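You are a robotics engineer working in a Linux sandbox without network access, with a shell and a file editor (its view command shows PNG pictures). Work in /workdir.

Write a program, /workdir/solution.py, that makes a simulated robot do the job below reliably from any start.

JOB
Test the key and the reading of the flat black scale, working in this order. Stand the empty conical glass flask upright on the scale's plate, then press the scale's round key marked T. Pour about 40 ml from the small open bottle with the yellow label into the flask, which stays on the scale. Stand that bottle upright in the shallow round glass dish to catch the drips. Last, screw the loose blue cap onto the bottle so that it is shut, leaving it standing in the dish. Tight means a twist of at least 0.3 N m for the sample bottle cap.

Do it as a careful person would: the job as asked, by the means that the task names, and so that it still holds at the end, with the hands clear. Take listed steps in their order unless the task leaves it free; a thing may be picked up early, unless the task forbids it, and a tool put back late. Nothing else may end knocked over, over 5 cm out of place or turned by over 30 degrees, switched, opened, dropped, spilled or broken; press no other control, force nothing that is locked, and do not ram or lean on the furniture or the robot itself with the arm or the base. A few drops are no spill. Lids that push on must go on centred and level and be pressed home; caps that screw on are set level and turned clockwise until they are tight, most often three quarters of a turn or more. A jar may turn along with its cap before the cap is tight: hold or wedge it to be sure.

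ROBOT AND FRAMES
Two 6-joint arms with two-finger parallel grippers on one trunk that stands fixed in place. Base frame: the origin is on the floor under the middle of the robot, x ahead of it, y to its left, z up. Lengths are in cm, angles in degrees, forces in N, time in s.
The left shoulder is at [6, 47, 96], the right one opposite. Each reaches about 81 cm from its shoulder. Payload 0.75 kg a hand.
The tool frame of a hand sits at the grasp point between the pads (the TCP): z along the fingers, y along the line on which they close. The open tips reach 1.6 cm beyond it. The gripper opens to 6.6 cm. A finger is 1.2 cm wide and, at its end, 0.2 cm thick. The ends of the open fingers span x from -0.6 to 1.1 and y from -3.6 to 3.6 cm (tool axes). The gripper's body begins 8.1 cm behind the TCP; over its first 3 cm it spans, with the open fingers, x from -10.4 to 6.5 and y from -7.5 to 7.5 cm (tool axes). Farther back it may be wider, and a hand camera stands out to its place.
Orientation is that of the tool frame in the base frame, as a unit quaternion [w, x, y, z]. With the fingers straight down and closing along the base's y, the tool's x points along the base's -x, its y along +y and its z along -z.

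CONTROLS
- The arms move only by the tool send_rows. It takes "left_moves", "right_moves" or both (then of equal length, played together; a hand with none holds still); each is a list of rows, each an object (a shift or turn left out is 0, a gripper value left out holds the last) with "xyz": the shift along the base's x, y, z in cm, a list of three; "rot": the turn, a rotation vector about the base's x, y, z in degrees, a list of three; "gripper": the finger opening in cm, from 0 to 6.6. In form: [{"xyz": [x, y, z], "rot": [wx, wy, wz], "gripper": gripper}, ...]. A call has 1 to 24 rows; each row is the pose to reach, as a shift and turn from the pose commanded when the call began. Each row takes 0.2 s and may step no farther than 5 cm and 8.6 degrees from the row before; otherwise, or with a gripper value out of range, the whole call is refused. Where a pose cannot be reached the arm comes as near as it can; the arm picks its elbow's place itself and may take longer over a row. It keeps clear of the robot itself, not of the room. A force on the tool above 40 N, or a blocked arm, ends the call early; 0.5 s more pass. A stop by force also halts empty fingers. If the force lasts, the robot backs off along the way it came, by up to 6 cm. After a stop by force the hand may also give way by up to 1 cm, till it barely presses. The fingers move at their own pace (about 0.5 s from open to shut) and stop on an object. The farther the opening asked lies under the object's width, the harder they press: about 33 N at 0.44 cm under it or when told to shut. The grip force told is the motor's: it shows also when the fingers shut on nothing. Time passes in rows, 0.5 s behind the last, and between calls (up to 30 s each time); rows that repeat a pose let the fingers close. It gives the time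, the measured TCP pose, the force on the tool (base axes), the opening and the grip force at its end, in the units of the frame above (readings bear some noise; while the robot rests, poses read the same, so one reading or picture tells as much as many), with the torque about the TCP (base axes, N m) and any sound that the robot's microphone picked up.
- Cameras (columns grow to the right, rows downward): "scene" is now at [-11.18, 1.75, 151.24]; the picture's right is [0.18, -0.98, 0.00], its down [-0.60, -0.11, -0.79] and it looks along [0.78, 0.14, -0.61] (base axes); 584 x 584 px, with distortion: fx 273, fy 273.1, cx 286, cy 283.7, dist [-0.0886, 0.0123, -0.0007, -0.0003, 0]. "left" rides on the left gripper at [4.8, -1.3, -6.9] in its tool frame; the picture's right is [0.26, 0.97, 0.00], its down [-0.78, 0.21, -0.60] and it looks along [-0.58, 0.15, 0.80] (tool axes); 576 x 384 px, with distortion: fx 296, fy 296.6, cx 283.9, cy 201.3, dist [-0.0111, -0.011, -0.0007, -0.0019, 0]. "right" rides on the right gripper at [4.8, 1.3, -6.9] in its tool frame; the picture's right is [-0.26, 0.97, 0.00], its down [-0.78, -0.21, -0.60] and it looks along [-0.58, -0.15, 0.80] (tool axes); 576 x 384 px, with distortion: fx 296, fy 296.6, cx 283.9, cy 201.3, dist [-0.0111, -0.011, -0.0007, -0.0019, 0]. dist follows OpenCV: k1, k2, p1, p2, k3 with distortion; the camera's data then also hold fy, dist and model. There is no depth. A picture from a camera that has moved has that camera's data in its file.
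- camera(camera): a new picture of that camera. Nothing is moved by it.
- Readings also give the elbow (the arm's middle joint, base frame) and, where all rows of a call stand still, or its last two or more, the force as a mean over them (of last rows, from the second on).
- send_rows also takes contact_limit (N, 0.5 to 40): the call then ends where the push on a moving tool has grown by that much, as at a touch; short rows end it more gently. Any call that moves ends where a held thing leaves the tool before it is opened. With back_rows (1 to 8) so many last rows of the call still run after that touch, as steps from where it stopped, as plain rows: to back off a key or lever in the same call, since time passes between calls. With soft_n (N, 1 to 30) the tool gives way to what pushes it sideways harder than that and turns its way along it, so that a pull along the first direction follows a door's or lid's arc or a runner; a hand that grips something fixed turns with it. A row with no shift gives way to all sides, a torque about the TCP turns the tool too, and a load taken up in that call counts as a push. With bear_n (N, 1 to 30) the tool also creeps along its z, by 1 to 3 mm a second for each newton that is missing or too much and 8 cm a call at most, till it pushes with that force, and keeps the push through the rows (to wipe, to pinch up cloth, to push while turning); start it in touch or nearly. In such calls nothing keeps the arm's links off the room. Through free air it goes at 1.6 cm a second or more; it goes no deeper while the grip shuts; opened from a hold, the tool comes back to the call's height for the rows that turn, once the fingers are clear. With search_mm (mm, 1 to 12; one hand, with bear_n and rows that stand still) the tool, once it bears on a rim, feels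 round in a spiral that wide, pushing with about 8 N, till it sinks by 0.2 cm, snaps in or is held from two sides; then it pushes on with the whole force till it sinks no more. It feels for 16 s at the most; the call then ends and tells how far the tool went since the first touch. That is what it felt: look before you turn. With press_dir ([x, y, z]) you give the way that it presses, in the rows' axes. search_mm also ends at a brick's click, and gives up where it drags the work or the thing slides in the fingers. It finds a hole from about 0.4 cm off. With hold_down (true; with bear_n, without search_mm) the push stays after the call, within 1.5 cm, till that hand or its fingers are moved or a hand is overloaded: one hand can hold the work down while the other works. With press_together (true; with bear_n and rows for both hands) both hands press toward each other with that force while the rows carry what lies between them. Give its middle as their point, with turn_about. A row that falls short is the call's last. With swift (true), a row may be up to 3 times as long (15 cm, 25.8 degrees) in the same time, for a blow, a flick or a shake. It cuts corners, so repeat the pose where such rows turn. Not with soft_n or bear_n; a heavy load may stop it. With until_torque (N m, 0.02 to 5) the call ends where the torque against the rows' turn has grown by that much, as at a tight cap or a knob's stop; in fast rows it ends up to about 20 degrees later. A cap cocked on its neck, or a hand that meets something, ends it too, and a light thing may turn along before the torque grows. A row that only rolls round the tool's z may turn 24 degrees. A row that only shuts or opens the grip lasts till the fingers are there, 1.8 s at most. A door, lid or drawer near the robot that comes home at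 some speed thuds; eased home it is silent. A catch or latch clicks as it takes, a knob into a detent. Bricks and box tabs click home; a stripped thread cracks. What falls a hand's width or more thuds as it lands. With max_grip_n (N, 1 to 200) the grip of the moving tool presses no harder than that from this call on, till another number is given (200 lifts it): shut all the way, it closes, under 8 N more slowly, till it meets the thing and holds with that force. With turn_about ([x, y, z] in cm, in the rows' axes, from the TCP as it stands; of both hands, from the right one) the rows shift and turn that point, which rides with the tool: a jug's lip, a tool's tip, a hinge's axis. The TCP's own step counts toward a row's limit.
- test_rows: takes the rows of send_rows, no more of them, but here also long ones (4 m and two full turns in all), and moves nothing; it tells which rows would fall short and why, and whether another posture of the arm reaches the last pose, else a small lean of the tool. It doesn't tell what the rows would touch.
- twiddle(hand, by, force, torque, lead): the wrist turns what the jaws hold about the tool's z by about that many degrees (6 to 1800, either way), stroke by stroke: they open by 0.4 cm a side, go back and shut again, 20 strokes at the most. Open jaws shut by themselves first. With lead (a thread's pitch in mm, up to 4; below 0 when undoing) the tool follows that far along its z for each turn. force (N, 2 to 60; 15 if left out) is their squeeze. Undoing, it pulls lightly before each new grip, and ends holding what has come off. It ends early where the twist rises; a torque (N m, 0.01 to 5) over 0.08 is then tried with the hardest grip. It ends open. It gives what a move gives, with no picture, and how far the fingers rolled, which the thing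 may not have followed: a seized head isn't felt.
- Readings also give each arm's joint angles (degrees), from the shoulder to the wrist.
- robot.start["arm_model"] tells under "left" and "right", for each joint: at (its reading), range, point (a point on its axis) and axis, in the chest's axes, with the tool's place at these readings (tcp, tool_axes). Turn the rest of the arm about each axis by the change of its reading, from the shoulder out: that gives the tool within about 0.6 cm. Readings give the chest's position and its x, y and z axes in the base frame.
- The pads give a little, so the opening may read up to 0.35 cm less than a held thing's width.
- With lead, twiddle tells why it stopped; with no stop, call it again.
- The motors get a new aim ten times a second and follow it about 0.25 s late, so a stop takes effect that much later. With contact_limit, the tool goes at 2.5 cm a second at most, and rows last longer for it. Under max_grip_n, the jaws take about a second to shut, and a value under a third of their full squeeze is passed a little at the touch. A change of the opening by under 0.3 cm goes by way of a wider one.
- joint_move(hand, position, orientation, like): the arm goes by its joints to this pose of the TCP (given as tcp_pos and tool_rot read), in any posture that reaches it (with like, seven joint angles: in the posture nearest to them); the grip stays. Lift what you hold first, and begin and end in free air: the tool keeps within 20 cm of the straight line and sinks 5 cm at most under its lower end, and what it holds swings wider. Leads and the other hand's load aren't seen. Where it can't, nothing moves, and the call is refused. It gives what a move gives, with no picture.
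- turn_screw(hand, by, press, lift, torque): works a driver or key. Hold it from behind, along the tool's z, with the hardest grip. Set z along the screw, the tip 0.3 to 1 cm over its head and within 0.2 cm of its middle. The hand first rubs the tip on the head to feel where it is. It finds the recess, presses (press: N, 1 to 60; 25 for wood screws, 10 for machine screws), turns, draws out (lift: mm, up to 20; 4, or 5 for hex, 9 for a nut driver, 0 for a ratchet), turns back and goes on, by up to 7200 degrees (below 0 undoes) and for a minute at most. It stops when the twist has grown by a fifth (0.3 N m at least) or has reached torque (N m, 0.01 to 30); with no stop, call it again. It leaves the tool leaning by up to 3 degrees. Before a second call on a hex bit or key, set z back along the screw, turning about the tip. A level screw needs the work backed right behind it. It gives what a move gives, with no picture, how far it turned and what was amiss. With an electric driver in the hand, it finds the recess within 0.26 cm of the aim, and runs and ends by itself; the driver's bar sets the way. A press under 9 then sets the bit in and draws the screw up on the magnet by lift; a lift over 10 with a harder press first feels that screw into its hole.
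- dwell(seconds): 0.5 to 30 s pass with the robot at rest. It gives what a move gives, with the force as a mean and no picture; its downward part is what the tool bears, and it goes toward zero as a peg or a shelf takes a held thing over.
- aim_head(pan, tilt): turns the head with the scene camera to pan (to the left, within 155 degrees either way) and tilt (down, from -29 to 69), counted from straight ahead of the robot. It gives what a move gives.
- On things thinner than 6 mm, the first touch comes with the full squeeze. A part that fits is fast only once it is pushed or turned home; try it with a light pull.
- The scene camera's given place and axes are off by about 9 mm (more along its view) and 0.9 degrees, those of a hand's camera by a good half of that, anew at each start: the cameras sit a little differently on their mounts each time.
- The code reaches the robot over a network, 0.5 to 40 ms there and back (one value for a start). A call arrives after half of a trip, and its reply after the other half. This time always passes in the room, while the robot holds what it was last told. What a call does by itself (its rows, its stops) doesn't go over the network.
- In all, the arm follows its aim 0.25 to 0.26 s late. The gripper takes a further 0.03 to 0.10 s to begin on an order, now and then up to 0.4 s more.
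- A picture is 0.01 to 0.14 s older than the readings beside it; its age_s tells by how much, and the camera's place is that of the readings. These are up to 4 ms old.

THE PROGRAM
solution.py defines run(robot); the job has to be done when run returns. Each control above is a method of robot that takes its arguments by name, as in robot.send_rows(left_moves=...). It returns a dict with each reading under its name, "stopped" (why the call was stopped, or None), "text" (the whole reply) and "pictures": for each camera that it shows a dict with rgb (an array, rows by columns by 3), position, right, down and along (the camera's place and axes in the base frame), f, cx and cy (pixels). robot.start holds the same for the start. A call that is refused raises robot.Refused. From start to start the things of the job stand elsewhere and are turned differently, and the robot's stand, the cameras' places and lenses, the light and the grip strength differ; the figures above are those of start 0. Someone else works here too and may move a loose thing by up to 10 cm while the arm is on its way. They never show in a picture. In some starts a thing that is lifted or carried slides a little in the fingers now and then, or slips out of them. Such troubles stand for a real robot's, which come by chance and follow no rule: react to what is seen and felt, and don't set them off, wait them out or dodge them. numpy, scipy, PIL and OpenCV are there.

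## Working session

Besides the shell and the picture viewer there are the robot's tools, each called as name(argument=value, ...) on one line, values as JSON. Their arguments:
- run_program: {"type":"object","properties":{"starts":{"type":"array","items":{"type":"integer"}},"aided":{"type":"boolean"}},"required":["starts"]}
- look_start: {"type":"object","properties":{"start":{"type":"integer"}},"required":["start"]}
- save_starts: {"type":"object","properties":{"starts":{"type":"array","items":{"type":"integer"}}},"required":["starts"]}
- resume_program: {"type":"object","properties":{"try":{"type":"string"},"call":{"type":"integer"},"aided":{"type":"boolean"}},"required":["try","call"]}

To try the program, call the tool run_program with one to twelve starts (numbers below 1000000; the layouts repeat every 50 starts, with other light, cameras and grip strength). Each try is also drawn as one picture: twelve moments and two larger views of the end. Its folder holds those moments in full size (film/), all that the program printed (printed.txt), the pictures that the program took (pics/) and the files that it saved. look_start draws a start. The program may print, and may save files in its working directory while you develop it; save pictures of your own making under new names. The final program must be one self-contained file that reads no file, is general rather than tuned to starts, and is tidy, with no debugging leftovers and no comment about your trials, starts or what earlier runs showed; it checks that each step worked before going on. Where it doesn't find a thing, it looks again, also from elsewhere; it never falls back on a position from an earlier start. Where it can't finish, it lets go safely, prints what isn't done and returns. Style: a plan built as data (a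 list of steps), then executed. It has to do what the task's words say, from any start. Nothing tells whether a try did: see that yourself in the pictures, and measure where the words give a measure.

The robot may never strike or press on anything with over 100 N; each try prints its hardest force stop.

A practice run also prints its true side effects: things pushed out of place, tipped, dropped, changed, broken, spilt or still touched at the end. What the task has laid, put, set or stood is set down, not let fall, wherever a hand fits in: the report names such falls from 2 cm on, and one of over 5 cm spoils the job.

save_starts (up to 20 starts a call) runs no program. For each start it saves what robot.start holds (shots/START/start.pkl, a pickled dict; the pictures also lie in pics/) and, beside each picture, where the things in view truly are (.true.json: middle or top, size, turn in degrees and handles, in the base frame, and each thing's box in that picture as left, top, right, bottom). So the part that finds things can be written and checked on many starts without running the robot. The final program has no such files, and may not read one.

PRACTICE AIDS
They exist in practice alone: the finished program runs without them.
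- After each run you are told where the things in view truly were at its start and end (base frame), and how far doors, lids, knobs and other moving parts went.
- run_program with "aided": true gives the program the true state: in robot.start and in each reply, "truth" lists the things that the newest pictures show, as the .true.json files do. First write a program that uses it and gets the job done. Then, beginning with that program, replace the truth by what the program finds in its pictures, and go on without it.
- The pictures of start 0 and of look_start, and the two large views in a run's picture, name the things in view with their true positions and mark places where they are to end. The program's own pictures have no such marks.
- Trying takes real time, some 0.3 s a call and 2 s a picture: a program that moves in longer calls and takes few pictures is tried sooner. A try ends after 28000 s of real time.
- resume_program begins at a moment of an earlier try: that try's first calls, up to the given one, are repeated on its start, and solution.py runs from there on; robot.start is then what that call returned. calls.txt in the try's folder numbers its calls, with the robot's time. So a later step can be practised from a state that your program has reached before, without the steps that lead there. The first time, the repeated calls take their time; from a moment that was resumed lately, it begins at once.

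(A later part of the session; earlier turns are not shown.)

run_program(starts=[83,150,152,155,157,160,161,164,166,167,170,172], aided=true)

```text
start 83: the program ran to its end; ended at 516 s after 309 calls; force stops 0; side effects: none; picture: runs/042_start83/film.png
truly, at the start (base frame, cm): conical flask middle [48.5, 29.2, 97.2], turned 63.0 degrees; bench scale pan top [45.8, 10.0, 91.8], turned -90.0 degrees; bench scale tare button middle [35.4, 4.5, 91.9], slid to -0.0 (shut 0.0, open 0.2); sample bottle middle [34.7, -3.8, 94.7], turned -74.0 degrees; glass dish middle [37.9, -13.7, 90.7], turned 21.0 degrees; hood light switch middle [45.9, 55.0, 130.0], turned to 14.0 degrees (shut -14.0, open 14.0); fan switch middle [45.9, 55.0, 137.0], turned to 14.0 degrees (shut -14.0, open 14.0); waste bottle cap middle [66.5, 31.5, 106.4], turned -90.0 degrees; memory module middle [63.8, -35.9, 93.3], turned -116.0 degrees; flow cell middle [66.8, -47.8, 94.3], turned -112.0 degrees; laptop memory module middle [58.6, -65.7, 90.5], turned 72.0 degrees; thin PTFE tubing middle [68.2, -52.7, 97.2]; memory module middle [60.1, -64.0, 90.2], turned -99.0 degrees; memory module middle [62.9, -32.8, 91.9], turned -116.0 degrees; white vent plug middle [70.8, -40.2, 103.4], turned -90.0 degrees; memory module middle [63.5, -34.0, 91.9], turned -116.0 degrees
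truly, at the end (base frame, cm): conical flask middle [45.3, 9.1, 99.0], turned 38.0 degrees; bench scale pan top [45.8, 10.0, 91.8], turned -90.0 degrees; bench scale tare button middle [35.4, 4.5, 91.9], slid to -0.0 (shut 0.0, open 0.2); sample bottle middle [38.4, -13.3, 95.1], turned -77.0 degrees; glass dish middle [38.0, -13.5, 90.7], turned 21.0 degrees; sample bottle cap middle [38.4, -13.3, 98.9], turned -101.0 degrees; hood light switch middle [45.9, 55.0, 130.0], turned to 14.0 degrees (shut -14.0, open 14.0); fan switch middle [45.9, 55.0, 137.0], turned to 14.0 degrees (shut -14.0, open 14.0); waste bottle cap middle [66.5, 31.5, 106.4], turned -90.0 degrees; memory module middle [62.9, -32.8, 91.9], turned -116.0 degrees; bench scale middle [44.0, 10.0, 90.9], turned -90.0 degrees; waste bottle middle [66.5, 31.5, 98.6], turned -90.0 degrees; memory module middle [63.5, -34.0, 91.9], turned -116.0 degrees; memory module middle [63.8, -35.9, 93.3], turned -116.0 degrees; wash bottle middle [67.6, 42.5, 100.5], turned -30.0 degrees; memory module middle [61.2, -4.5, 90.5], turned -85.0 degrees
truly, parts that move: bench scale tare button slides from 0 (shut) to 2 (open) mm: -0 at the start, -0 to 1.3 on the way, -0 at the end; hood light switch turns from -14 (shut) to 14 (open) degrees: 14 at the start, 14 to 14 on the way, 14 at the end; fan switch turns from -14 (shut) to 14 (open) degrees: 14 at the start, 14 to 14 on the way, 14 at the end; stirrer speed dial turns from 0 (shut) to 270 (open) degrees: 0 at the start, 0 to 0 on the way, 0 at the end; stirrer switch turns from -14 (shut) to 14 (open) degrees: -14 at the start, -14 to -14 on the way, -14 at the end; right waste cupboard door turns from 0 (shut) to 108 (open) degrees: 0 at the start,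 0 to 0 on the way, 0 at the end
The scale shows 43 g.
The cap is tight after 356 degrees; the wrist reads 0.56 N m.
The flask stands on the scale, which shows 43 g.
The job is done.

start 150: the program ran to its end; ended at 520 s after 305 calls; force stops 0; side effects: none; picture: runs/042_start150/film.png
truly, at the start (base frame, cm): conical flask middle [46.0, 25.6, 97.2], turned 119.0 degrees; bench scale pan top [55.8, 5.0, 91.8], turned -90.0 degrees; bench scale tare button middle [45.4, -0.5, 91.9], slid to -0.0 (shut 0.0, open 0.2); sample bottle middle [49.7, -22.8, 94.7], turned 91.0 degrees; glass dish middle [38.6, -15.2, 90.7], turned -75.0 degrees; hood light switch middle [55.9, 50.0, 130.0], turned to 14.0 degrees (shut -14.0, open 14.0); fan switch middle [55.9, 50.0, 137.0], turned to 14.0 degrees (shut -14.0, open 14.0)
truly, at the end (base frame, cm): conical flask middle [53.3, 2.4, 99.0], turned 104.0 degrees; bench scale pan top [55.8, 5.0, 91.8], turned -90.0 degrees; bench scale tare button middle [45.4, -0.5, 91.9], slid to -0.0 (shut 0.0, open 0.2); sample bottle middle [39.4, -15.1, 95.1], turned 106.0 degrees; glass dish middle [38.9, -15.2, 90.7], turned -75.0 degrees; sample bottle cap middle [39.4, -15.1, 98.9], turned -93.0 degrees; hood light switch middle [55.9, 50.0, 130.0], turned to 14.0 degrees (shut -14.0, open 14.0); fan switch middle [55.9, 50.0, 137.0], turned to 14.0 degrees (shut -14.0, open 14.0); waste bottle cap middle [76.5, 26.5, 106.4], turned -90.0 degrees; memory module middle [72.9, -37.8, 91.9], turned -116.0 degrees; bench scale middle [54.0, 5.0, 90.9], turned -90.0 degrees; memory module middle [73.5, -39.0, 91.9], turned -116.0 degrees; waste bottle middle [76.5, 26.5, 98.6], turned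 -90.0 degrees; memory module middle [73.8, -40.9, 93.3], turned -116.0 degrees; wash bottle middle [77.6, 37.5, 100.5], turned -30.0 degrees; memory module middle [71.2, -9.5, 90.5], turned -85.0 degrees
truly, parts that move: bench scale tare button slides from 0 (shut) to 2 (open) mm: -0 at the start, -0 to 2 on the way, -0 at the end; hood light switch turns from -14 (shut) to 14 (open) degrees: 14 at the start, 14 to 14 on the way, 14 at the end; fan switch turns from -14 (shut) to 14 (open) degrees: 14 at the start, 14 to 14 on the way, 14 at the end; right waste cupboard door turns from 0 (shut) to 108 (open) degrees: 0 at the start, 0 to 0 on the way, 0 at the end; stirrer speed dial turns from 0 (shut) to 270 (open) degrees: 0 at the start, 0 to 0 on the way, 0 at the end
The scale shows 40 g.
The cap is tight after 352 degrees; the wrist reads 0.58 N m.
The flask stands on the scale, which shows 40 g.
The job is done.

start 152: the program ran to its end; ended at 550 s after 324 calls; force stops 0; side effects: none; picture: runs/042_start152/film.png
truly, at the start (base frame, cm): conical flask middle [47.6, 34.9, 97.2], turned -47.0 degrees; bench scale pan top [55.8, 5.0, 91.8], turned -90.0 degrees; sample bottle middle [55.3, -17.5, 94.7], turned -70.0 degrees; glass dish middle [37.1, -15.5, 90.7], turned 48.0 degrees; hood light switch middle [55.9, 50.0, 130.0], turned to 14.0 degrees (shut -14.0, open 14.0); fan switch middle [55.9, 50.0, 137.0], turned to 14.0 degrees (shut -14.0, open 14.0)
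truly, at the end (base frame, cm): conical flask middle [53.1, 2.3, 99.0], turned -75.0 degrees; bench scale pan top [55.8, 5.0, 91.8], turned -90.0 degrees; bench scale tare button middle [45.4, -0.5, 91.9], slid to -0.0 (shut 0.0, open 0.2); sample bottle middle [37.6, -15.6, 95.1], turned -47.0 degrees; glass dish middle [37.1, -15.5, 90.7], turned 48.0 degrees; sample bottle cap middle [37.6, -15.6, 98.9], turned -93.0 degrees; hood light switch middle [55.9, 50.0, 130.0], turned to 14.0 degrees (shut -14.0, open 14.0); fan switch middle [55.9, 50.0, 137.0], turned to 14.0 degrees (shut -14.0, open 14.0); waste bottle cap middle [76.5, 26.5, 106.4], turned -90.0 degrees; memory module middle [72.9, -37.8, 91.9], turned -116.0 degrees; bench scale middle [54.0, 5.0, 90.9], turned -90.0 degrees; memory module middle [73.5, -39.0, 91.9], turned -116.0 degrees; waste bottle middle [76.5, 26.5, 98.6], turned -90.0 degrees; memory module middle [73.8, -40.9, 93.3], turned -116.0 degrees; wash bottle middle [77.6, 37.5, 100.5], turned -30.0 degrees; slotted board rack middle [74.4, -39.7, 91.5], turned -116.0 degrees
truly, parts that move: hood light switch turns from -14 (shut) to 14 (open) degrees: 14 at the start, 14 to 14 on the way, 14 at the end; fan switch turns from -14 (shut) to 14 (open) degrees: 14 at the start, 14 to 14 on the way, 14 at the end; bench scale tare button slides from 0 (shut) to 2 (open) mm: -0 at the start, -0 to 1 on the way, -0 at the end; stirrer speed dial turns from 0 (shut) to 270 (open) degrees: 0 at the start, 0 to 0 on the way, 0 at the end; right waste cupboard door turns from 0 (shut) to 108 (open) degrees: 0 at the start, 0 to 0 on the way, 0 at the end
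Could not pour about 40 ml into the flask: the right arm stopped in row 11 (right hand): the held thing left the tool; the commanded pose is now the measured one.
The scale shows 39 g.
The cap is tight after 353 degrees; the wrist reads 0.57 N m.
The flask stands on the scale, which shows 39 g.
The job is done.

start 155: the program ran to its end; ended at 599 s after 372 calls; force stops 0; side effects: none; picture: runs/042_start155/film.png
truly, at the start (base frame, cm): conical flask middle [52.0, 32.4, 97.2], turned -61.0 degrees; bench scale pan top [50.8, 10.0, 91.8], turned -90.0 degrees; bench scale tare button middle [40.4, 4.5, 91.9], slid to -0.0 (shut 0.0, open 0.2); sample bottle middle [55.5, -13.0, 94.7], turned 28.0 degrees; glass dish middle [40.7, -7.9, 90.7], turned 141.0 degrees; hood light switch middle [50.9, 55.0, 130.0], turned to 14.0 degrees (shut -14.0, open 14.0); fan switch middle [50.9, 55.0, 137.0], turned to 14.0 degrees (shut -14.0, open 14.0)
truly, at the end (base frame, cm): conical flask middle [48.9, 7.0, 99.0], turned -86.0 degrees; bench scale pan top [50.8, 10.0, 91.8], turned -90.0 degrees; bench scale tare button middle [40.4, 4.5, 91.9], slid to -0.0 (shut 0.0, open 0.2); sample bottle middle [40.7, -8.0, 95.1], turned 38.0 degrees; glass dish middle [40.8, -7.8, 90.7], turned 142.0 degrees; sample bottle cap middle [40.7, -8.0, 98.9], turned -99.0 degrees; hood light switch middle [50.9, 55.0, 130.0], turned to 14.0 degrees (shut -14.0, open 14.0); fan switch middle [50.9, 55.0, 137.0], turned to 14.0 degrees (shut -14.0, open 14.0); waste bottle cap middle [71.5, 31.5, 106.4], turned -90.0 degrees; memory module middle [67.9, -32.8, 91.9], turned -116.0 degrees; bench scale middle [49.0, 10.0, 90.9], turned -90.0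 degrees; memory module middle [68.5, -34.0, 91.9], turned -116.0 degrees; waste bottle middle [71.5, 31.5, 98.6], turned -90.0 degrees; memory module middle [68.8, -35.9, 93.3], turned -116.0 degrees; wash bottle middle [72.6, 42.5, 100.5], turned -30.0 degrees; memory module middle [66.2, -4.5, 90.5], turned -85.0 degrees
truly, parts that move: bench scale tare button slides from 0 (shut) to 2 (open) mm: -0 at the start, -0 to 0.8 on the way, -0 at the end; hood light switch turns from -14 (shut) to 14 (open) degrees: 14 at the start, 14 to 14 on the way, 14 at the end; fan switch turns from -14 (shut) to 14 (open) degrees: 14 at the start, 14 to 14 on the way, 14 at the end; stirrer switch turns from -14 (shut) to 14 (open) degrees: -14 at the start, -14 to -14 on the way, -14 at the end; stirrer speed dial turns from 0 (shut) to 270 (open) degrees: 0 at the start, 0 to 0 on the way, 0 at the end
The scale shows 39 g.
Could not set the cap on the bottle: the bottle is no longer where it was seen.
Could not set the cap on the bottle: the bottle is no longer where it was seen.
The cap is tight after 354 degrees; the wrist reads 0.56 N m.
The flask stands on the scale, which shows 39 g.
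The job is done.

start 157: the program ran to its end; ended at 512 s after 299 calls; force stops 0; side effects: none; picture: runs/042_start157/film.png
truly, at the start (base frame, cm): conical flask middle [49.8, 29.6, 97.2], turned -176.0 degrees; bench scale pan top [50.8, 5.0, 91.8], turned -90.0 degrees; bench scale tare button middle [40.4, -0.5, 91.9], slid to -0.0 (shut 0.0, open 0.2); sample bottle middle [53.9, -17.5, 94.7], turned 57.0 degrees; glass dish middle [32.6, -10.3, 90.7], turned -108.0 degrees; hood light switch middle [50.9, 50.0, 130.0], turned to 14.0 degrees (shut -14.0, open 14.0); fan switch middle [50.9, 50.0, 137.0], turned to 14.0 degrees (shut -14.0, open 14.0)
truly, at the end (base frame, cm): conical flask middle [50.3, 4.4, 99.0], turned 162.0 degrees; bench scale pan top [50.8, 5.0, 91.8], turned -90.0 degrees; bench scale tare button middle [40.4, -0.5, 91.9], slid to -0.0 (shut 0.0, open 0.2); sample bottle middle [32.7, -10.0, 95.1], turned 78.0 degrees; glass dish middle [32.7, -10.2, 90.7], turned -108.0 degrees; sample bottle cap middle [32.7, -10.0, 98.9], turned -24.0 degrees; hood light switch middle [50.9, 50.0, 130.0], turned to 14.0 degrees (shut -14.0, open 14.0); fan switch middle [50.9, 50.0, 137.0], turned to 14.0 degrees (shut -14.0, open 14.0); waste bottle cap middle [71.5, 26.5, 106.4], turned -90.0 degrees; memory module middle [67.9, -37.8, 91.9], turned -116.0 degrees; bench scale middle [49.0, 5.0, 90.9], turned -90.0 degrees; memory module middle [68.5, -39.0, 91.9], turned -116.0 degrees; waste bottle middle [71.5, 26.5, 98.6], turned -90.0 degrees; memory module middle [68.8, -40.9, 93.3], turned -116.0 degrees; wash bottle middle [72.6, 37.5, 100.5], turned -30.0 degrees; memory module middle [66.2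, -9.5, 90.5], turned -85.0 degrees
truly, parts that move: bench scale tare button slides from 0 (shut) to 2 (open) mm: -0 at the start, -0 to 1 on the way, -0 at the end; hood light switch turns from -14 (shut) to 14 (open) degrees: 14 at the start, 14 to 14 on the way, 14 at the end; fan switch turns from -14 (shut) to 14 (open) degrees: 14 at the start, 14 to 14 on the way, 14 at the end; stirrer switch turns from -14 (shut) to 14 (open) degrees: -14 at the start, -14 to -14 on the way, -14 at the end; stirrer speed dial turns from 0 (shut) to 270 (open) degrees: 0 at the start, 0 to 0 on the way, 0 at the end; right waste cupboard door turns from 0 (shut) to 108 (open) degrees: 0 at the start, 0 to 0 on the way, 0 at the end
The scale shows 40 g.
The cap is tight after 365 degrees; the wrist reads 0.64 N m.
The flask stands on the scale, which shows 40 g.
The job is done.

start 160: the program ran to its end; ended at 538 s after 325 calls; force stops 0; side effects: none; picture: runs/042_start160/film.png
truly, at the start (base frame, cm): conical flask middle [49.3, 33.6, 97.3], turned 118.0 degrees; bench scale pan top [45.8, 5.0, 91.8], turned -90.0 degrees; bench scale tare button middle [35.4, -0.5, 91.9], slid to -0.0 (shut 0.0, open 0.2); sample bottle middle [50.5, -18.5, 94.7], turned -49.0 degrees; glass dish middle [29.5, -14.4, 90.7], turned 132.0 degrees; hood light switch middle [45.9, 50.0, 130.0], turned to 14.0 degrees (shut -14.0, open 14.0); fan switch middle [45.9, 50.0, 137.0], turned to 14.0 degrees (shut -14.0, open 14.0); memory module middle [63.8, -40.9, 93.3], turned -116.0 degrees; memory module middle [62.9, -37.8, 91.9], turned -116.0 degrees; memory module middle [63.5, -39.0, 91.9], turned -116.0 degrees; flow cell middle [66.8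, -52.8, 94.3], turned -112.0 degrees; memory module middle [64.9, -41.3, 92.0], turned -116.0 degrees; white vent plug middle [70.8, -45.2, 103.4], turned -90.0 degrees; waste bottle cap middle [66.5, 26.5, 106.4], turned -90.0 degrees; white vent plug middle [70.0, -40.0, 101.4], turned -90.0 degrees; slotted board rack middle [64.4, -39.7, 91.5], turned -116.0 degrees
truly, at the end (base frame, cm): conical flask middle [45.8, 4.8, 99.0], turned 89.0 degrees; bench scale pan top [45.8, 5.0, 91.8], turned -90.0 degrees; bench scale tare button middle [35.4, -0.5, 91.9], slid to -0.0 (shut 0.0, open 0.2); sample bottle middle [29.9, -14.6, 95.1], turned -29.0 degrees; glass dish middle [29.6, -14.3, 90.7], turned 132.0 degrees; sample bottle cap middle [29.9, -14.6, 98.9], turned -95.0 degrees; hood light switch middle [45.9, 50.0, 130.0], turned to 14.0 degrees (shut -14.0, open 14.0); fan switch middle [45.9, 50.0, 137.0], turned to 14.0 degrees (shut -14.0, open 14.0); waste bottle cap middle [66.5, 26.5, 106.4], turned -90.0 degrees; memory module middle [62.9, -37.8, 91.9], turned -116.0 degrees; bench scale middle [44.0, 5.0, 90.9], turned -90.0 degrees; memory module middle [63.5, -39.0, 91.9], turned -116.0 degrees; memory module middle [63.8, -40.9, 93.3], turned -116.0 degrees; waste bottle middle [66.5, 26.5, 98.6], turned -90.0 degrees; memory module middle [61.2, -9.5, 90.5], turned -85.0 degrees; wash bottle middle [67.6, 37.5, 100.5], turned -30.0 degrees
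truly, parts that move: bench scale tare button slides from 0 (shut) to 2 (open) mm: -0 at the start, -0 to 2 on the way, -0 at the end; hood light switch turns from -14 (shut) to 14 (open) degrees: 14 at the start, 14 to 14 on the way, 14 at the end; fan switch turns from -14 (shut) to 14 (open) degrees: 14 at the start, 14 to 14 on the way, 14 at the end; stirrer switch turns from -14 (shut) to 14 (open) degrees: -14 at the start, -14 to -14 on the way, -14 at the end; stirrer speed dial turns from 0 (shut) to 270 (open) degrees: 0 at the start, 0 to 0 on the way, 0 at the end; right waste cupboard door turns from 0 (shut) to 108 (open) degrees: 0 at the start, 0 to 0 on the way, 0 at the end
Could not stand the flask on the scale: the flask does not stand on the plate.
The scale shows 41 g.
The cap is tight after 357 degrees; the wrist reads 0.63 N m.
The flask stands on the scale, which shows 41 g.
The job is done.

start 161: the program ran to its end; ended at 524 s after 311 calls; force stops 0; side effects: none; picture: runs/042_start161/film.png
truly, at the start (base frame, cm): conical flask middle [54.4, 28.8, 97.3], turned -14.0 degrees; bench scale pan top [50.8, 5.0, 91.8], turned -90.0 degrees; sample bottle middle [50.8, -9.6, 94.7], turned -13.0 degrees; glass dish middle [32.1, -18.7, 90.7], turned -151.0 degrees; hood light switch middle [50.9, 50.0, 130.0], turned to 14.0 degrees (shut -14.0, open 14.0); fan switch middle [50.9, 50.0, 137.0], turned to 14.0 degrees (shut -14.0, open 14.0)
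truly, at the end (base frame, cm): conical flask middle [50.3, 4.1, 99.0], turned -37.0 degrees; bench scale pan top [50.8, 5.0, 91.8], turned -90.0 degrees; bench scale tare button middle [40.4, -0.5, 91.9], slid to -0.0 (shut 0.0, open 0.2); sample bottle middle [32.3, -18.2, 95.1], turned -2.0 degrees; glass dish middle [32.1, -18.6, 90.7], turned -152.0 degrees; sample bottle cap middle [32.3, -18.2, 98.9], turned -96.0 degrees; hood light switch middle [50.9, 50.0, 130.0], turned to 14.0 degrees (shut -14.0, open 14.0); fan switch middle [50.9, 50.0, 137.0], turned to 14.0 degrees (shut -14.0, open 14.0); waste bottle cap middle [71.5, 26.5, 106.4], turned -90.0 degrees; memory module middle [67.9, -37.8, 91.9], turned -116.0 degrees; bench scale middle [49.0, 5.0, 90.9], turned -90.0 degrees; memory module middle [68.5, -39.0, 91.9], turned -116.0 degrees; memory module middle [68.8, -40.9, 93.3], turned -116.0 degrees; waste bottle middle [71.5, 26.5, 98.6], turned -90.0 degrees; memory module middle [66.2, -9.5, 90.5], turned -85.0 degrees; wash bottle middle [72.6, 37.5, 100.5], turned -30.0 degrees
truly, parts that move: hood light switch turns from -14 (shut) to 14 (open) degrees: 14 at the start, 14 to 14 on the way, 14 at the end; fan switch turns from -14 (shut) to 14 (open) degrees: 14 at the start, 14 to 14 on the way, 14 at the end; bench scale tare button slides from 0 (shut) to 2 (open) mm: -0 at the start, -0 to 0.9 on the way, -0 at the end; stirrer switch turns from -14 (shut) to 14 (open) degrees: -14 at the start, -14 to -14 on the way, -14 at the end; stirrer speed dial turns from 0 (shut) to 270 (open) degrees: 0 at the start, 0 to 0 on the way, 0 at the end
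The scale shows 39 g.
The cap is tight after 355 degrees; the wrist reads 0.61 N m.
The flask stands on the scale, which shows 39 g.
The job is done.

start 164: the program ran to its end; ended at 510 s after 304 calls; force stops 0; side effects: none; picture: runs/042_start164/film.png
truly, at the start (base frame, cm): conical flask middle [41.6, 28.9, 97.2], turned 108.0 degrees; bench scale pan top [50.8, 0.0, 91.8], turned -90.0 degrees; bench scale tare button middle [40.4, -5.5, 91.9], slid to -0.0 (shut 0.0, open 0.2); sample bottle middle [48.0, -21.5, 94.7], turned -103.0 degrees; glass dish middle [36.5, -17.9, 90.7], turned -49.0 degrees; hood light switch middle [50.9, 45.0, 130.0], turned to 14.0 degrees (shut -14.0, open 14.0); fan switch middle [50.9, 45.0, 137.0], turned to 14.0 degrees (shut -14.0, open 14.0); memory module middle [68.8, -45.9, 93.3], turned -116.0 degrees; memory module middle [67.9, -42.8, 91.9], turned -116.0 degrees
truly, at the end (base frame, cm): conical flask middle [50.8, 0.0, 99.0], turned 89.0 degrees; bench scale pan top [50.8, 0.0, 91.8], turned -90.0 degrees; bench scale tare button middle [40.4, -5.5, 91.9], slid to -0.0 (shut 0.0, open 0.2); sample bottle middle [37.6, -18.0, 95.1], turned -122.0 degrees; glass dish middle [37.3, -17.9, 90.7], turned -49.0 degrees; sample bottle cap middle [37.6, -18.0, 98.9], turned -97.0 degrees; hood light switch middle [50.9, 45.0, 130.0], turned to 14.0 degrees (shut -14.0, open 14.0); fan switch middle [50.9, 45.0, 137.0], turned to 14.0 degrees (shut -14.0, open 14.0); waste bottle cap middle [71.5, 21.5, 106.4], turned -90.0 degrees; memory module middle [67.9, -42.8, 91.9], turned -116.0 degrees; bench scale middle [49.0, 0.0, 90.9], turned -90.0 degrees; memory module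 middle [68.5, -44.0, 91.9], turned -116.0 degrees; memory module middle [68.8, -45.9, 93.3], turned -116.0 degrees; waste bottle middle [71.5, 21.5, 98.6], turned -90.0 degrees; memory module middle [66.2, -14.5, 90.5], turned -85.0 degrees; wash bottle middle [72.6, 32.5, 100.5], turned -30.0 degrees
truly, parts that move: bench scale tare button slides from 0 (shut) to 2 (open) mm: -0 at the start, -0 to 2 on the way, -0 at the end; hood light switch turns from -14 (shut) to 14 (open) degrees: 14 at the start, 14 to 14 on the way, 14 at the end; fan switch turns from -14 (shut) to 14 (open) degrees: 14 at the start, 14 to 14 on the way, 14 at the end; stirrer speed dial turns from 0 (shut) to 270 (open) degrees: 0 at the start, 0 to 0 on the way, 0 at the end
The scale shows 37 g.
The cap is tight after 354 degrees; the wrist reads 0.64 N m.
The flask stands on the scale, which shows 37 g.
The job is done.

start 166: the program ran to its end; ended at 597 s after 359 calls; force stops 0; side effects: none; picture: runs/042_start166/film.png
truly, at the start (base frame, cm): conical flask middle [57.5, 25.0, 97.2], turned -73.0 degrees; bench scale pan top [55.8, -5.0, 91.8], turned -90.0 degrees; sample bottle middle [55.7, -33.4, 94.7], turned 84.0 degrees; glass dish middle [46.6, -28.4, 90.7], turned -83.0 degrees; hood light switch middle [55.9, 40.0, 130.0], turned to 14.0 degrees (shut -14.0, open 14.0); fan switch middle [55.9, 40.0, 137.0], turned to 14.0 degrees (shut -14.0, open 14.0); sample bottle cap middle [37.5, -10.0, 91.2], turned -90.0 degrees
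truly, at the end (base frame, cm): conical flask middle [56.1, -5.2, 99.0], turned -103.0 degrees; bench scale pan top [55.8, -5.0, 91.8], turned -90.0 degrees; bench scale tare button middle [45.4, -10.5, 91.9], slid to -0.0 (shut 0.0, open 0.2); sample bottle middle [46.9, -28.3, 95.1], turned 53.0 degrees; glass dish middle [46.8, -27.7, 90.7], turned -83.0 degrees; sample bottle cap middle [46.9, -28.3, 98.9], turned -114.0 degrees; hood light switch middle [55.9, 40.0, 130.0], turned to 14.0 degrees (shut -14.0, open 14.0); fan switch middle [55.9, 40.0, 137.0], turned to 14.0 degrees (shut -14.0, open 14.0); waste bottle cap middle [76.5, 16.5, 106.4], turned -90.0 degrees; memory module middle [72.9, -47.8, 91.9], turned -116.0 degrees; bench scale middle [54.0, -5.0, 90.9], turned -90.0 degrees; memory module middle [73.5, -49.0, 91.9], turned -116.0 degrees; memory module middle [73.8, -50.9, 93.3], turned -116.0 degrees; waste bottle middle [76.5, 16.5, 98.6], turned -90.0 degrees; memory module middle [71.2, -19.5, 90.5], turned -85.0 degrees; wash bottle middle [77.6, 27.5, 100.5], turned -30.0 degrees
truly, parts that move: hood light switch turns from -14 (shut) to 14 (open) degrees: 14 at the start, 14 to 14 on the way, 14 at the end; fan switch turns from -14 (shut) to 14 (open) degrees: 14 at the start, 14 to 14 on the way, 14 at the end; bench scale tare button slides from 0 (shut) to 2 (open) mm: -0 at the start, -0 to 1.4 on the way, -0 at the end; stirrer speed dial turns from 0 (shut) to 270 (open) degrees: 0 at the start, 0 to 0 on the way, 0 at the end; right waste cupboard door turns from 0 (shut) to 108 (open) degrees: 0 at the start, 0 to 0 on the way, 0 at the end
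The scale shows 41 g.
The cap is tight after 361 degrees; the wrist reads 0.56 N m.
The flask stands on the scale, which shows 41 g.
The job is done.

start 167: the program ran to its end; ended at 528 s after 315 calls; force stops 0; side effects: none; picture: runs/042_start167/film.png
truly, at the start (base frame, cm): conical flask middle [48.2, 39.3, 97.2], turned 160.0 degrees; bench scale pan top [45.8, 10.0, 91.8], turned -90.0 degrees; bench scale tare button middle [35.4, 4.5, 91.9], slid to -0.0 (shut 0.0, open 0.2); sample bottle middle [45.2, -14.5, 94.7], turned 126.0 degrees; glass dish middle [28.8, -18.7, 90.7], turned 173.0 degrees; hood light switch middle [45.9, 55.0, 130.0], turned to 14.0 degrees (shut -14.0, open 14.0); fan switch middle [45.9, 55.0, 137.0], turned to 14.0 degrees (shut -14.0, open 14.0); waste bottle cap middle [66.5, 31.5, 106.4], turned -90.0 degrees; memory module middle [63.8, -35.9, 93.3], turned -116.0 degrees; flow cell middle [66.8, -47.8, 94.3], turned -112.0 degrees; laptop memory module middle [58.6, -65.7, 90.5], turned 72.0 degrees; thin PTFE tubing middle [68.2, -52.7, 97.2]; memory module middle [60.1, -64.0, 90.2], turned -99.0 degrees; memory module middle [62.9, -32.8, 91.9], turned -116.0 degrees; white vent plug middle [70.8, -40.2, 103.4], turned -90.0 degrees; memory module middle [63.5, -34.0, 91.9], turned -116.0 degrees
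truly, at the end (base frame, cm): conical flask middle [44.5, 7.8, 99.0], turned 117.0 degrees; bench scale pan top [45.8, 10.0, 91.8], turned -90.0 degrees; bench scale tare button middle [35.4, 4.5, 91.9], slid to -0.0 (shut 0.0, open 0.2); sample bottle middle [29.0, -18.1, 95.1], turned 101.0 degrees; glass dish middle [29.0, -18.6, 90.7], turned 173.0 degrees; sample bottle cap middle [29.1, -18.1, 98.9], turned -104.0 degrees; hood light switch middle [45.9, 55.0, 130.0], turned to 14.0 degrees (shut -14.0, open 14.0); fan switch middle [45.9, 55.0, 137.0], turned to 14.0 degrees (shut -14.0, open 14.0); waste bottle cap middle [66.5, 31.5, 106.4], turned -90.0 degrees; memory module middle [62.9, -32.8, 91.9], turned -116.0 degrees; bench scale middle [44.0, 10.0, 90.9], turned -90.0 degrees; memory module middle [63.5, -34.0, 91.9], turned -116.0 degrees; memory module middle [63.8, -35.9, 93.3], turned -116.0 degrees; waste bottle middle [66.5, 31.5, 98.6], turned -90.0 degrees; memory module middle [61.2, -4.5, 90.5], turned -85.0 degrees; wash bottle middle [67.6, 42.5, 100.5], turned -30.0 degrees
truly, parts that move: bench scale tare button slides from 0 (shut) to 2 (open) mm: -0 at the start, -0 to 1.8 on the way, -0 at the end; hood light switch turns from -14 (shut) to 14 (open) degrees: 14 at the start, 14 to 14 on the way, 14 at the end; fan switch turns from -14 (shut) to 14 (open) degrees: 14 at the start, 14 to 14 on the way, 14 at the end; stirrer switch turns from -14 (shut) to 14 (open) degrees: -14 at the start, -14 to -14 on the way, -14 at the end; stirrer speed dial turns from 0 (shut) to 270 (open) degrees: 0 at the start, 0 to 0 on the way, 0 at the end
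Could not stand the flask on the scale: the flask is no longer where it was seen.
The scale shows 40 g.
The cap is tight after 360 degrees; the wrist reads 0.57 N m.
The flask stands on the scale, which shows 40 g.
The job is done.

start 170: the program ran to its end; ended at 507 s after 304 calls; force stops 0; side effects: none; picture: runs/042_start170/film.png
truly, at the start (base frame, cm): conical flask middle [57.2, 32.4, 97.2], turned 32.0 degrees; bench scale pan top [55.8, 5.0, 91.8], turned -90.0 degrees; bench scale tare button middle [45.4, -0.5, 91.9], slid to -0.0 (shut 0.0, open 0.2); sample bottle middle [59.8, -21.3, 94.7], turned 17.0 degrees; glass dish middle [43.4, -14.5, 90.7], turned 135.0 degrees; hood light switch middle [55.9, 50.0, 130.0], turned to 14.0 degrees (shut -14.0, open 14.0); fan switch middle [55.9, 50.0, 137.0], turned to 14.0 degrees (shut -14.0, open 14.0)
truly, at the end (base frame, cm): conical flask middle [53.4, 2.2, 99.0], turned 2.0 degrees; bench scale pan top [55.8, 5.0, 91.8], turned -90.0 degrees; bench scale tare button middle [45.4, -0.5, 91.9], slid to -0.0 (shut 0.0, open 0.2); sample bottle middle [43.0, -14.0, 95.1], turned 33.0 degrees; glass dish middle [43.3, -14.3, 90.7], turned 137.0 degrees; sample bottle cap middle [43.0, -14.0, 98.9], turned -101.0 degrees; hood light switch middle [55.9, 50.0, 130.0], turned to 14.0 degrees (shut -14.0, open 14.0); fan switch middle [55.9, 50.0, 137.0], turned to 14.0 degrees (shut -14.0, open 14.0); waste bottle cap middle [76.5, 26.5, 106.4], turned -90.0 degrees; memory module middle [72.9, -37.8, 91.9], turned -116.0 degrees; bench scale middle [54.0, 5.0, 90.9], turned -90.0 degrees; waste bottle middle [76.5, 26.5, 98.6], turned -90.0 degrees; memory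 module middle [73.5, -39.0, 91.9], turned -116.0 degrees; memory module middle [73.8, -40.9, 93.3], turned -116.0 degrees; wash bottle middle [77.6, 37.5, 100.5], turned -30.0 degrees; memory module middle [71.2, -9.5, 90.5], turned -85.0 degrees
truly, parts that move: bench scale tare button slides from 0 (shut) to 2 (open) mm: -0 at the start, -0 to 1.1 on the way, -0 at the end; hood light switch turns from -14 (shut) to 14 (open) degrees: 14 at the start, 14 to 14 on the way, 14 at the end; fan switch turns from -14 (shut) to 14 (open) degrees: 14 at the start, 14 to 14 on the way, 14 at the end; stirrer switch turns from -14 (shut) to 14 (open) degrees: -14 at the start, -14 to -14 on the way, -14 at the end; stirrer speed dial turns from 0 (shut) to 270 (open) degrees: 0 at the start, 0 to 0 on the way, 0 at the end; right waste cupboard door turns from 0 (shut) to 108 (open) degrees: 0 at the start, 0 to 0 on the way, 0 at the end
The scale shows 40 g.
The cap is tight after 353 degrees; the wrist reads 0.58 N m.
The flask stands on the scale, which shows 40 g.
The job is done.

start 172: the program ran to its end; ended at 643 s after 383 calls; force stops 0; side effects: none; picture: runs/042_start172/film.png
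truly, at the start (base frame, cm): conical flask middle [59.2, 31.8, 97.2], turned 173.0 degrees; bench scale pan top [55.8, 5.0, 91.8], turned -90.0 degrees; bench scale tare button middle [45.4, -0.5, 91.9], slid to -0.0 (shut 0.0, open 0.2); sample bottle middle [59.8, -20.8, 94.7], turned -136.0 degrees; glass dish middle [43.6, -25.5, 90.7], turned -64.0 degrees; hood light switch middle [55.9, 50.0, 130.0], turned to 14.0 degrees (shut -14.0, open 14.0); fan switch middle [55.9, 50.0, 137.0], turned to 14.0 degrees (shut -14.0, open 14.0)
truly, at the end (base frame, cm): conical flask middle [53.5, 2.5, 99.0], turned 146.0 degrees; bench scale pan top [55.8, 5.0, 91.8], turned -90.0 degrees; bench scale tare button middle [45.4, -0.5, 91.9], slid to -0.0 (shut 0.0, open 0.2); sample bottle middle [44.4, -25.3, 95.1], turned -165.0 degrees; glass dish middle [43.8, -25.5, 90.7], turned -63.0 degrees; sample bottle cap middle [45.1, -25.0, 100.0], turned -113.0 degrees; hood light switch middle [55.9, 50.0, 130.0], turned to 14.0 degrees (shut -14.0, open 14.0); fan switch middle [55.9, 50.0, 137.0], turned to 14.0 degrees (shut -14.0, open 14.0); waste bottle cap middle [76.5, 26.5, 106.4], turned -90.0 degrees; memory module middle [72.9, -37.8, 91.9], turned -116.0 degrees; bench scale middle [54.0, 5.0, 90.9], turned -90.0 degrees; waste bottle middle [76.5, 26.5, 98.6], turned -90.0 degrees; memory module middle [73.5, -39.0, 91.9], turned -116.0 degrees; memory module middle [73.8, -40.9, 93.3], turned -116.0 degrees; wash bottle middle [77.6, 37.5, 100.5], turned -30.0 degrees; memory module middle [71.2, -9.5, 90.5], turned -85.0 degrees
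truly, parts that move: bench scale tare button slides from 0 (shut) to 2 (open) mm: -0 at the start, -0 to 2 on the way, -0 at the end; hood light switch turns from -14 (shut) to 14 (open) degrees: 14 at the start, 14 to 14 on the way, 14 at the end; fan switch turns from -14 (shut) to 14 (open) degrees: 14 at the start, 14 to 14 on the way, 14 at the end; stirrer switch turns from -14 (shut) to 14 (open) degrees: -14 at the start, -14 to -14 on the way, -14 at the end; stirrer speed dial turns from 0 (shut) to 270 (open) degrees: 0 at the start, 0 to 0 on the way, 0 at the end; right waste cupboard door turns from 0 (shut) to 108 (open) degrees: 0 at the start, 0 to 0 on the way, 0 at the end
The scale shows 38 g.
Could not set the cap on the bottle: the capped bottle is not to be seen.
Could not set the cap on the bottle: the cap is not to be seen.
Could not set the cap on the bottle: the cap is not to be seen.
Could not set the cap on the bottle: the cap is not to be seen.
Could not set the cap on the bottle: the cap is not to be seen.
Could not set the cap on the bottle: the cap is not to be seen.
Not done: set the cap on the bottle; bring the dish within reach of both hands; screw the cap tight; push the dish back to its place; look the work over; move the hands clear.
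```

```bash
cd /workdir && awk '/STEP stand_bottle/,0' runs/042_start172/notes.txt | cut -c1-170 | head -50; echo; awk '/STEP lay_cap/,/STEP bring_near/' runs/042_start155/notes.txt | cut -c1-170; echo; grep -B12 -A14 "STOPPED" runs/042_start152/notes.txt | cut -c1-170; grep -h "moved" runs/042_start*/notes.txt; cat shi.py | head -30
```

```text
155 255s STEP stand_bottle
156 255s   held bottle err [-0.21  0.06 -0.01] tilt 53.25 53 op 5.41 rel [17.9 21.2 17.7]
156 255s   fit bottle 0.44 [-0.4 -0.   0. ]
158 260s   held bottle err [0.12 0.26 0.63] tilt 29.79 26 op 5.41 rel [-14.4   4.8  14.3]
158 260s   loc stand_bottle/find/locate_near dish [-10.24 -30.34   0.  ] 0.54 err [0.16 0.16 0.05]
158 260s room right [-24] 2.08
162 271s   held bottle err [-0.16  0.09  0.59] tilt 0.40 8 op 5.41 rel [0.3 0.1 6.7]
162 271s   fit bottle 0.43 [-0.75 -0.   -3.  ]
165 275s   exact stand_bottle/set_down 3 [0.06 0.01 0.21]
172 283s down 0.32
176 289s detour 0.78
180 297s   loc stand_bottle/check_in_dish/find/locate_near bottle [ -9.53 -30.28   0.4 ] 0.58 err [ 0.07  0.02 -0.02]
180 297s   loc stand_bottle/check_in_dish/locate_near dish [-10.69 -30.74   0.  ] 0.40 err [-0.49 -0.24  0.05]
180 297s STEP lay_cap
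184 305s   loc lay_cap/pick/take/find/locate_near cap [-16.54  -4.96   0.  ] 0.52 err [-0.04  0.04  0.05]
184 305s room right [80.    0.    1.45] 1.81
186 307s   loc lay_cap/pick/take/confirm/in_place/locate_near cap [-16.54  -4.92   0.  ] 0.48 err [-0.04  0.08  0.05]
186 307s   loc lay_cap/pick/take/locate_near cap [-16.54  -4.92   0.  ] 0.55 err [-0.04  0.08  0.05]
191 314s   exact lay_cap/pick/take 4 [-0.05 -0.11  0.22]
197 319s   held cap err [ 0.01  0.02 -0.43] tilt 1.44 1 op 5.07 rel [-7.2 25.1 -0.6]
197 319s   fit cap 1.05 [-0. -0.  0.]
201 325s   held cap err [ 0.08  0.03 -0.54] tilt 4.89 5 op 5.07 rel [-10.    7.6  12.6]
201 325s   loc lay_cap/find/locate_near bottle [ -9.41 -30.24   0.4 ] 0.57 err [ 0.19  0.06 -0.02]
203 328s   held cap err [-0.07  0.04 -0.64] tilt 0.07 0 op 5.07 rel [0.3 0.1 8.4]
203 328s   fit cap 1.07 [-0. -0.  0.]
204 328s   held cap err [-0.07 -0.06 -0.64] tilt 0.07 0 op 5.07 rel [0.3 0.2 8.4]
204 328s   loc lay_cap/confirm/in_place/locate_near bottle [ -9.65 -30.28   0.4 ] 0.45 err [-0.05  0.02 -0.02]
207 336s   exact lay_cap 3 [-0.07 -0.01  0.01]
209 339s   exact lay_cap 2 [ 0.08  0.05 -0.06]
214 349s down 0.98
219 355s   loc lay_cap/find/locate_near capped bottle [ -9.33 -30.24   0.4 ] 0.21 err [-0.43 -0.24 -0.7 ]
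221 358s   loc lay_cap/find/guesses/spot capped bottle [ -9.16 -30.04   0.4 ] 0.26 err [-0.26 -0.04 -0.7 ]
223 361s   loc lay_cap/find/locate_near capped bottle [ -9.36 -30.2    0.4 ] 0.21 err [-0.46 -0.2  -0.7 ]
225 364s   loc lay_cap/find/guesses/spot capped bottle [ -9.04 -30.16   0.4 ] 0.34 err [-0.14 -0.16 -0.7 ]
227 366s   loc lay_cap/find/locate_near capped bottle [ -9.34 -30.2    0.4 ] 0.21 err [-0.44 -0.2  -0.7 ]
229 369s   loc lay_cap/find/guesses/spot capped bottle [ -8.2  -29.96   0.  ] 0.37 err [ 0.7   0.04 -1.1 ]
231 372s   loc lay_cap/find/locate_near capped bottle [ -9.28 -30.16   0.4 ] 0.20 err [-0.38 -0.16 -0.7 ]
233 374s   loc lay_cap/find/guesses/spot capped bottle [ -9.12 -30.12   0.4 ] 0.34 err [-0.22 -0.12 -0.7 ]
235 377s   loc lay_cap/find/locate_near capped bottle [ -9.36 -30.2    0.4 ] 0.21 err [-0.46 -0.2  -0.7 ]
235 377s TROUBLE the capped bottle is not to be seen
235 377s STEP lay_cap
239 382s   loc lay_cap/pick/take/find/guesses/spot cap [ -1.7 -32.    0. ] 0.29 err [ 7.2  -2.   -8.75]
241 386s   loc lay_cap/pick/take/find/locate_near cap [  8.42 -21.96   0.  ] 0.25 err [17.32  8.04 -8.75]
241 386s detour 0.80
245 393s   loc lay_cap/pick/take/find/locate_near cap [ 11.54 -32.7    0.  ] 0.05 err [20.44 -2.7  -8.75]
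247 396s   loc lay_cap/pick/take/find/guesses/spot cap [ -2.96 -31.     0.  ] 0.27 err [ 5.94 -1.   -8.75]
249 401s   loc lay_cap/pick/take/find/locate_near cap [ -9.62 -30.34   0.4 ] 0.19 err [-0.72 -0.34 -8.35]
251 404s   loc lay_cap/pick/take/find/guesses/spot cap [ -4.04 -28.96   0.  ] 0.28 err [ 4.86  1.04 -8.75]
253 408s   loc lay_cap/pick/take/find/locate_near cap [ -9.58 -30.3    0.4 ] 0.19 err [-0.68 -0.3  -8.35]
255 412s   loc lay_cap/pick/take/find/guesses/spot cap [ -3.96 -26.08   0.  ] 0.33 err [ 4.94  3.92 -8.75]

174 283s STEP lay_cap
176 288s detour 1.68
180 294s   loc lay_cap/pick/take/find/locate_near cap [-16.54  -5.04   0.  ] 0.53 err [-0.04 -0.04  0.05]
180 294s room right [70.    0.    1.45] 1.73
182 296s   loc lay_cap/pick/take/confirm/in_place/locate_near cap [-16.62  -5.08   0.  ] 0.41 err [-0.12 -0.08  0.05]
182 296s   loc lay_cap/pick/take/locate_near cap [-16.54  -5.04   0.  ] 0.52 err [-0.04 -0.04  0.05]
187 302s   exact lay_cap/pick/take 4 [-0.02  0.22  0.2 ]
191 305s   held cap err [-0.01 -0.02 -0.05] tilt 0.41 0 op 4.98 rel [-8.8 12.8 -0.1]
191 305s   fit cap 1.03 [-0. -0.  0.]
193 308s   held cap err [ 0.03 -0.05  0.  ] tilt 5.14 5 op 4.98 rel [-12.4   3.1  12.8]
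193 308s   loc lay_cap/find/locate_near bottle [ -7.53 -17.68   0.4 ] 0.54 err [ 0.17  0.02 -0.02]
195 311s   held cap err [-0.04 -0.03 -0.06] tilt 0.85 1 op 4.98 rel [0.2 0.2 7.3]
195 311s   fit cap 1.10 [-0.05 -0.    0.  ]
196 311s   held cap err [-0.04 -0.03 -0.11] tilt 0.85 1 op 4.98 rel [0.2 0.2 7.3]
196 311s   loc lay_cap/confirm/in_place/locate_near bottle [ -8.27 -18.06   0.4 ] 0.23 err [-0.57 -0.36 -0.02]
196 311s TROUBLE the bottle is no longer where it was seen
196 311s STEP lay_cap
198 312s   held cap err [-0.03 -0.04 -0.04] tilt 0.89 1 op 4.98 rel [0.2 0.2 7.2]
198 312s   fit cap 1.09 [-0.05 -0.    0.  ]
200 315s   held cap err [-0.03 -0.05 -0.01] tilt 5.14 5 op 4.98 rel [-12.3   3.2  12.9]
200 315s   loc lay_cap/find/locate_near bottle [ -7.53 -17.64   0.4 ] 0.53 err [ 0.17  0.06 -0.02]
202 318s   held cap err [-0.04 -0.05 -0.04] tilt 0.27 0 op 4.98 rel [0.2 0.  7.4]
202 318s   fit cap 1.09 [-0.05 -0.    0.  ]
203 318s   held cap err [-0.04 -0.05 -0.04] tilt 0.27 0 op 4.98 rel [0.2 0.  7.4]
203 318s   loc lay_cap/confirm/in_place/locate_near bottle [ -8.27 -18.18   0.4 ] 0.24 err [-0.57 -0.48 -0.02]
203 318s TROUBLE the bottle is no longer where it was seen
203 318s STEP lay_cap
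205 320s   held cap err [-0.03 -0.05 -0.06] tilt 0.29 0 op 4.98 rel [0.2 0.  7.4]
205 320s   fit cap 1.11 [-0.05 -0.    0.  ]
207 322s   held cap err [ 0.03 -0.08 -0.12] tilt 5.38 6 op 4.98 rel [-12.6   3.2  12.9]
207 322s   loc lay_cap/find/locate_near bottle [ -7.53 -17.64   0.4 ] 0.53 err [ 0.17  0.06 -0.02]
209 325s   held cap err [-0.07  0.   -0.08] tilt 0.41 1 op 4.98 rel [0.2 0.1 7.8]
209 325s   fit cap 1.08 [-0.05 -0.    0.  ]
210 325s   held cap err [-0.07  0.   -0.08] tilt 0.41 1 op 4.98 rel [0.2 0.1 7.8]
210 325s   loc lay_cap/confirm/in_place/locate_near bottle [ -7.79 -17.6    0.4 ] 0.25 err [-0.09  0.1  -0.02]
213 334s   exact lay_cap 3 [-0.01 -0.04 -0.12]
215 337s   exact lay_cap 2 [ 0.    0.02 -0.07]
223 351s down -0.04
228 357s   loc lay_cap/find/locate_near capped bottle [ -7.37 -17.44   0.4 ] 0.55 err [ 0.03 -0.04  0.  ]
228 357s STEP bring_near

100 180s   read 0 [0.92 0.97]
100 180s STEP pour
101 180s   read 0 [0.92 0.97]
103 182s   read 0 [0.91 0.96]
105 184s   loc pour/find/locate_near flask [-0.66 -2.47  1.8 ] 0.59 err [0.24 0.23 0.05]
108 188s   loc pour/pick/take/find/locate_near bottle [  1.5  -22.46   0.  ] 0.49 err [ 0.2   0.04 -0.03]
108 188s room right [ 30. -24.   3.] 2.39
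110 191s   loc pour/pick/take/confirm/in_place/locate_near bottle [  1.24 -22.5    0.  ] 0.36 err [-0.06  0.   -0.03]
110 191s   loc pour/pick/take/locate_near bottle [  1.5  -22.46   0.  ] 0.44 err [ 0.2   0.04 -0.03]
114 200s   exact pour/pick/take 2 [ 0.05 -0.02  0.18]
118 204s   held bottle err [0.19 0.1  0.02] tilt 0.26 0 op 5.43 rel [18.2 -2.   7.5]
118 204s   fit bottle 0.91 [-0. -0.  0.]
119 207s STOPPED pour/play stopped in row 11 (right hand): the held thing left the tool; the commanded pose is now the measured one
119 207s TROUBLE the right arm stopped in row 11 (right hand): the held thing left the tool; the commanded pose is now the measured one
119 207s STEP pour
124 214s   read 0 [0.91 0.96]
126 215s   read 0 [0.91 0.96]
128 220s   loc pour/find/locate_near flask [-0.86 -2.67  1.8 ] 0.60 err [0.04 0.03 0.05]
131 224s   loc pour/pick/take/find/locate_near bottle [  2.41 -22.27   0.  ] 0.44 err [ 0.11  0.03 -0.03]
131 224s room right [ 30. -24.   3.] 2.39
133 226s   loc pour/pick/take/confirm/in_place/locate_near bottle [  2.29 -22.31   0.  ] 0.36 err [-0.01 -0.01 -0.03]
133 226s   loc pour/pick/take/locate_near bottle [  2.37 -22.27   0.  ] 0.42 err [ 0.07  0.03 -0.03]
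138 237s   exact pour/pick/take 3 [ 0.05 -0.13 -0.06]
142 240s   held bottle err [-0.02  0.07  0.01] tilt 0.23 0 op 5.43 rel [19.3 -1.8  7.6]
142 240s   fit bottle 0.89 [-0. -0.  0.]
144 244s   held bottle err [ 0.16  0.02 -0.02] tilt 0.42 0 op 5.4 rel [19.2 -1.8 18.7]
144 244s   fit bottle 0.77 [-0. -0.  0.]
56 113s   moved conical flask [-5.3  1.9  0. ] 0
241 375s   moved sample bottle [-2.4 -2.6  0. ] 1
241 375s   moved glass dish [-1.6 -1.6  0.1] 0
354 570s   moved sample bottle [1.6 2.  0. ] 1
354 570s   moved glass dish [1.2 1.4 0. ] 0
229 372s   moved sample bottle [-1.5  3.1  0. ] 1
229 372s   moved glass dish [-1.1  2.6  0. ] 0
230 374s   moved sample bottle [-2.   3.1 -0.1] 1
230 374s   moved glass dish [-1.9  3.2  0. ] 0
231 376s   moved sample bottle [-1.5  3.2  0.1] 1
231 376s   moved glass dish [-1.5  3.2  0. ] 0
339 565s   moved sample bottle [ 1.7 -3.2  0. ] 0
339 565s   moved glass dish [ 1.1 -2.   0. ] 0
340 567s   moved sample bottle [ 1.9 -3.5  0. ] 0
340 567s   moved glass dish [ 2.  -3.5  0. ] 0
341 569s   moved sample bottle [ 1.5 -3.2 -0.1] 0
341 569s   moved glass dish [ 1.5 -3.1  0. ] 0
59 115s   moved conical flask [-8.1  4.5  0. ] 0
56 112s   moved conical flask [-3.3  4.4  0. ] 0
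import sys
from dev import *
# shi.py run cols scale lognumbers [crop x0,y0,x1,y1]
L=pickle.load(open(glob.glob(f'runs/{sys.argv[1]}/log.pkl')[0],'rb')); k=float(sys.argv[3]); ims=[]
for i in eval(f'np.r_[{sys.argv[4]}]'):
    e=L[i-1]
    if e['name']!='camera': continue
    im=e['r']['pictures'][e['args']['camera']]['rgb']
    if len(sys.argv)>5: x0,y0,x1,y1=eval(sys.argv[5]); im=im[y0:y1,x0:x1]
    im=cv2.resize(im[::-1,::-1],None,fx=k,fy=k,interpolation=cv2.INTER_AREA if k<1 else cv2.INTER_CUBIC)
    cv2.putText(im,f"{i} {e['state']['clock']}",(5,15),0,.5,(255,0,0),1); ims.append(im)
grid(ims,int(sys.argv[2]))
```

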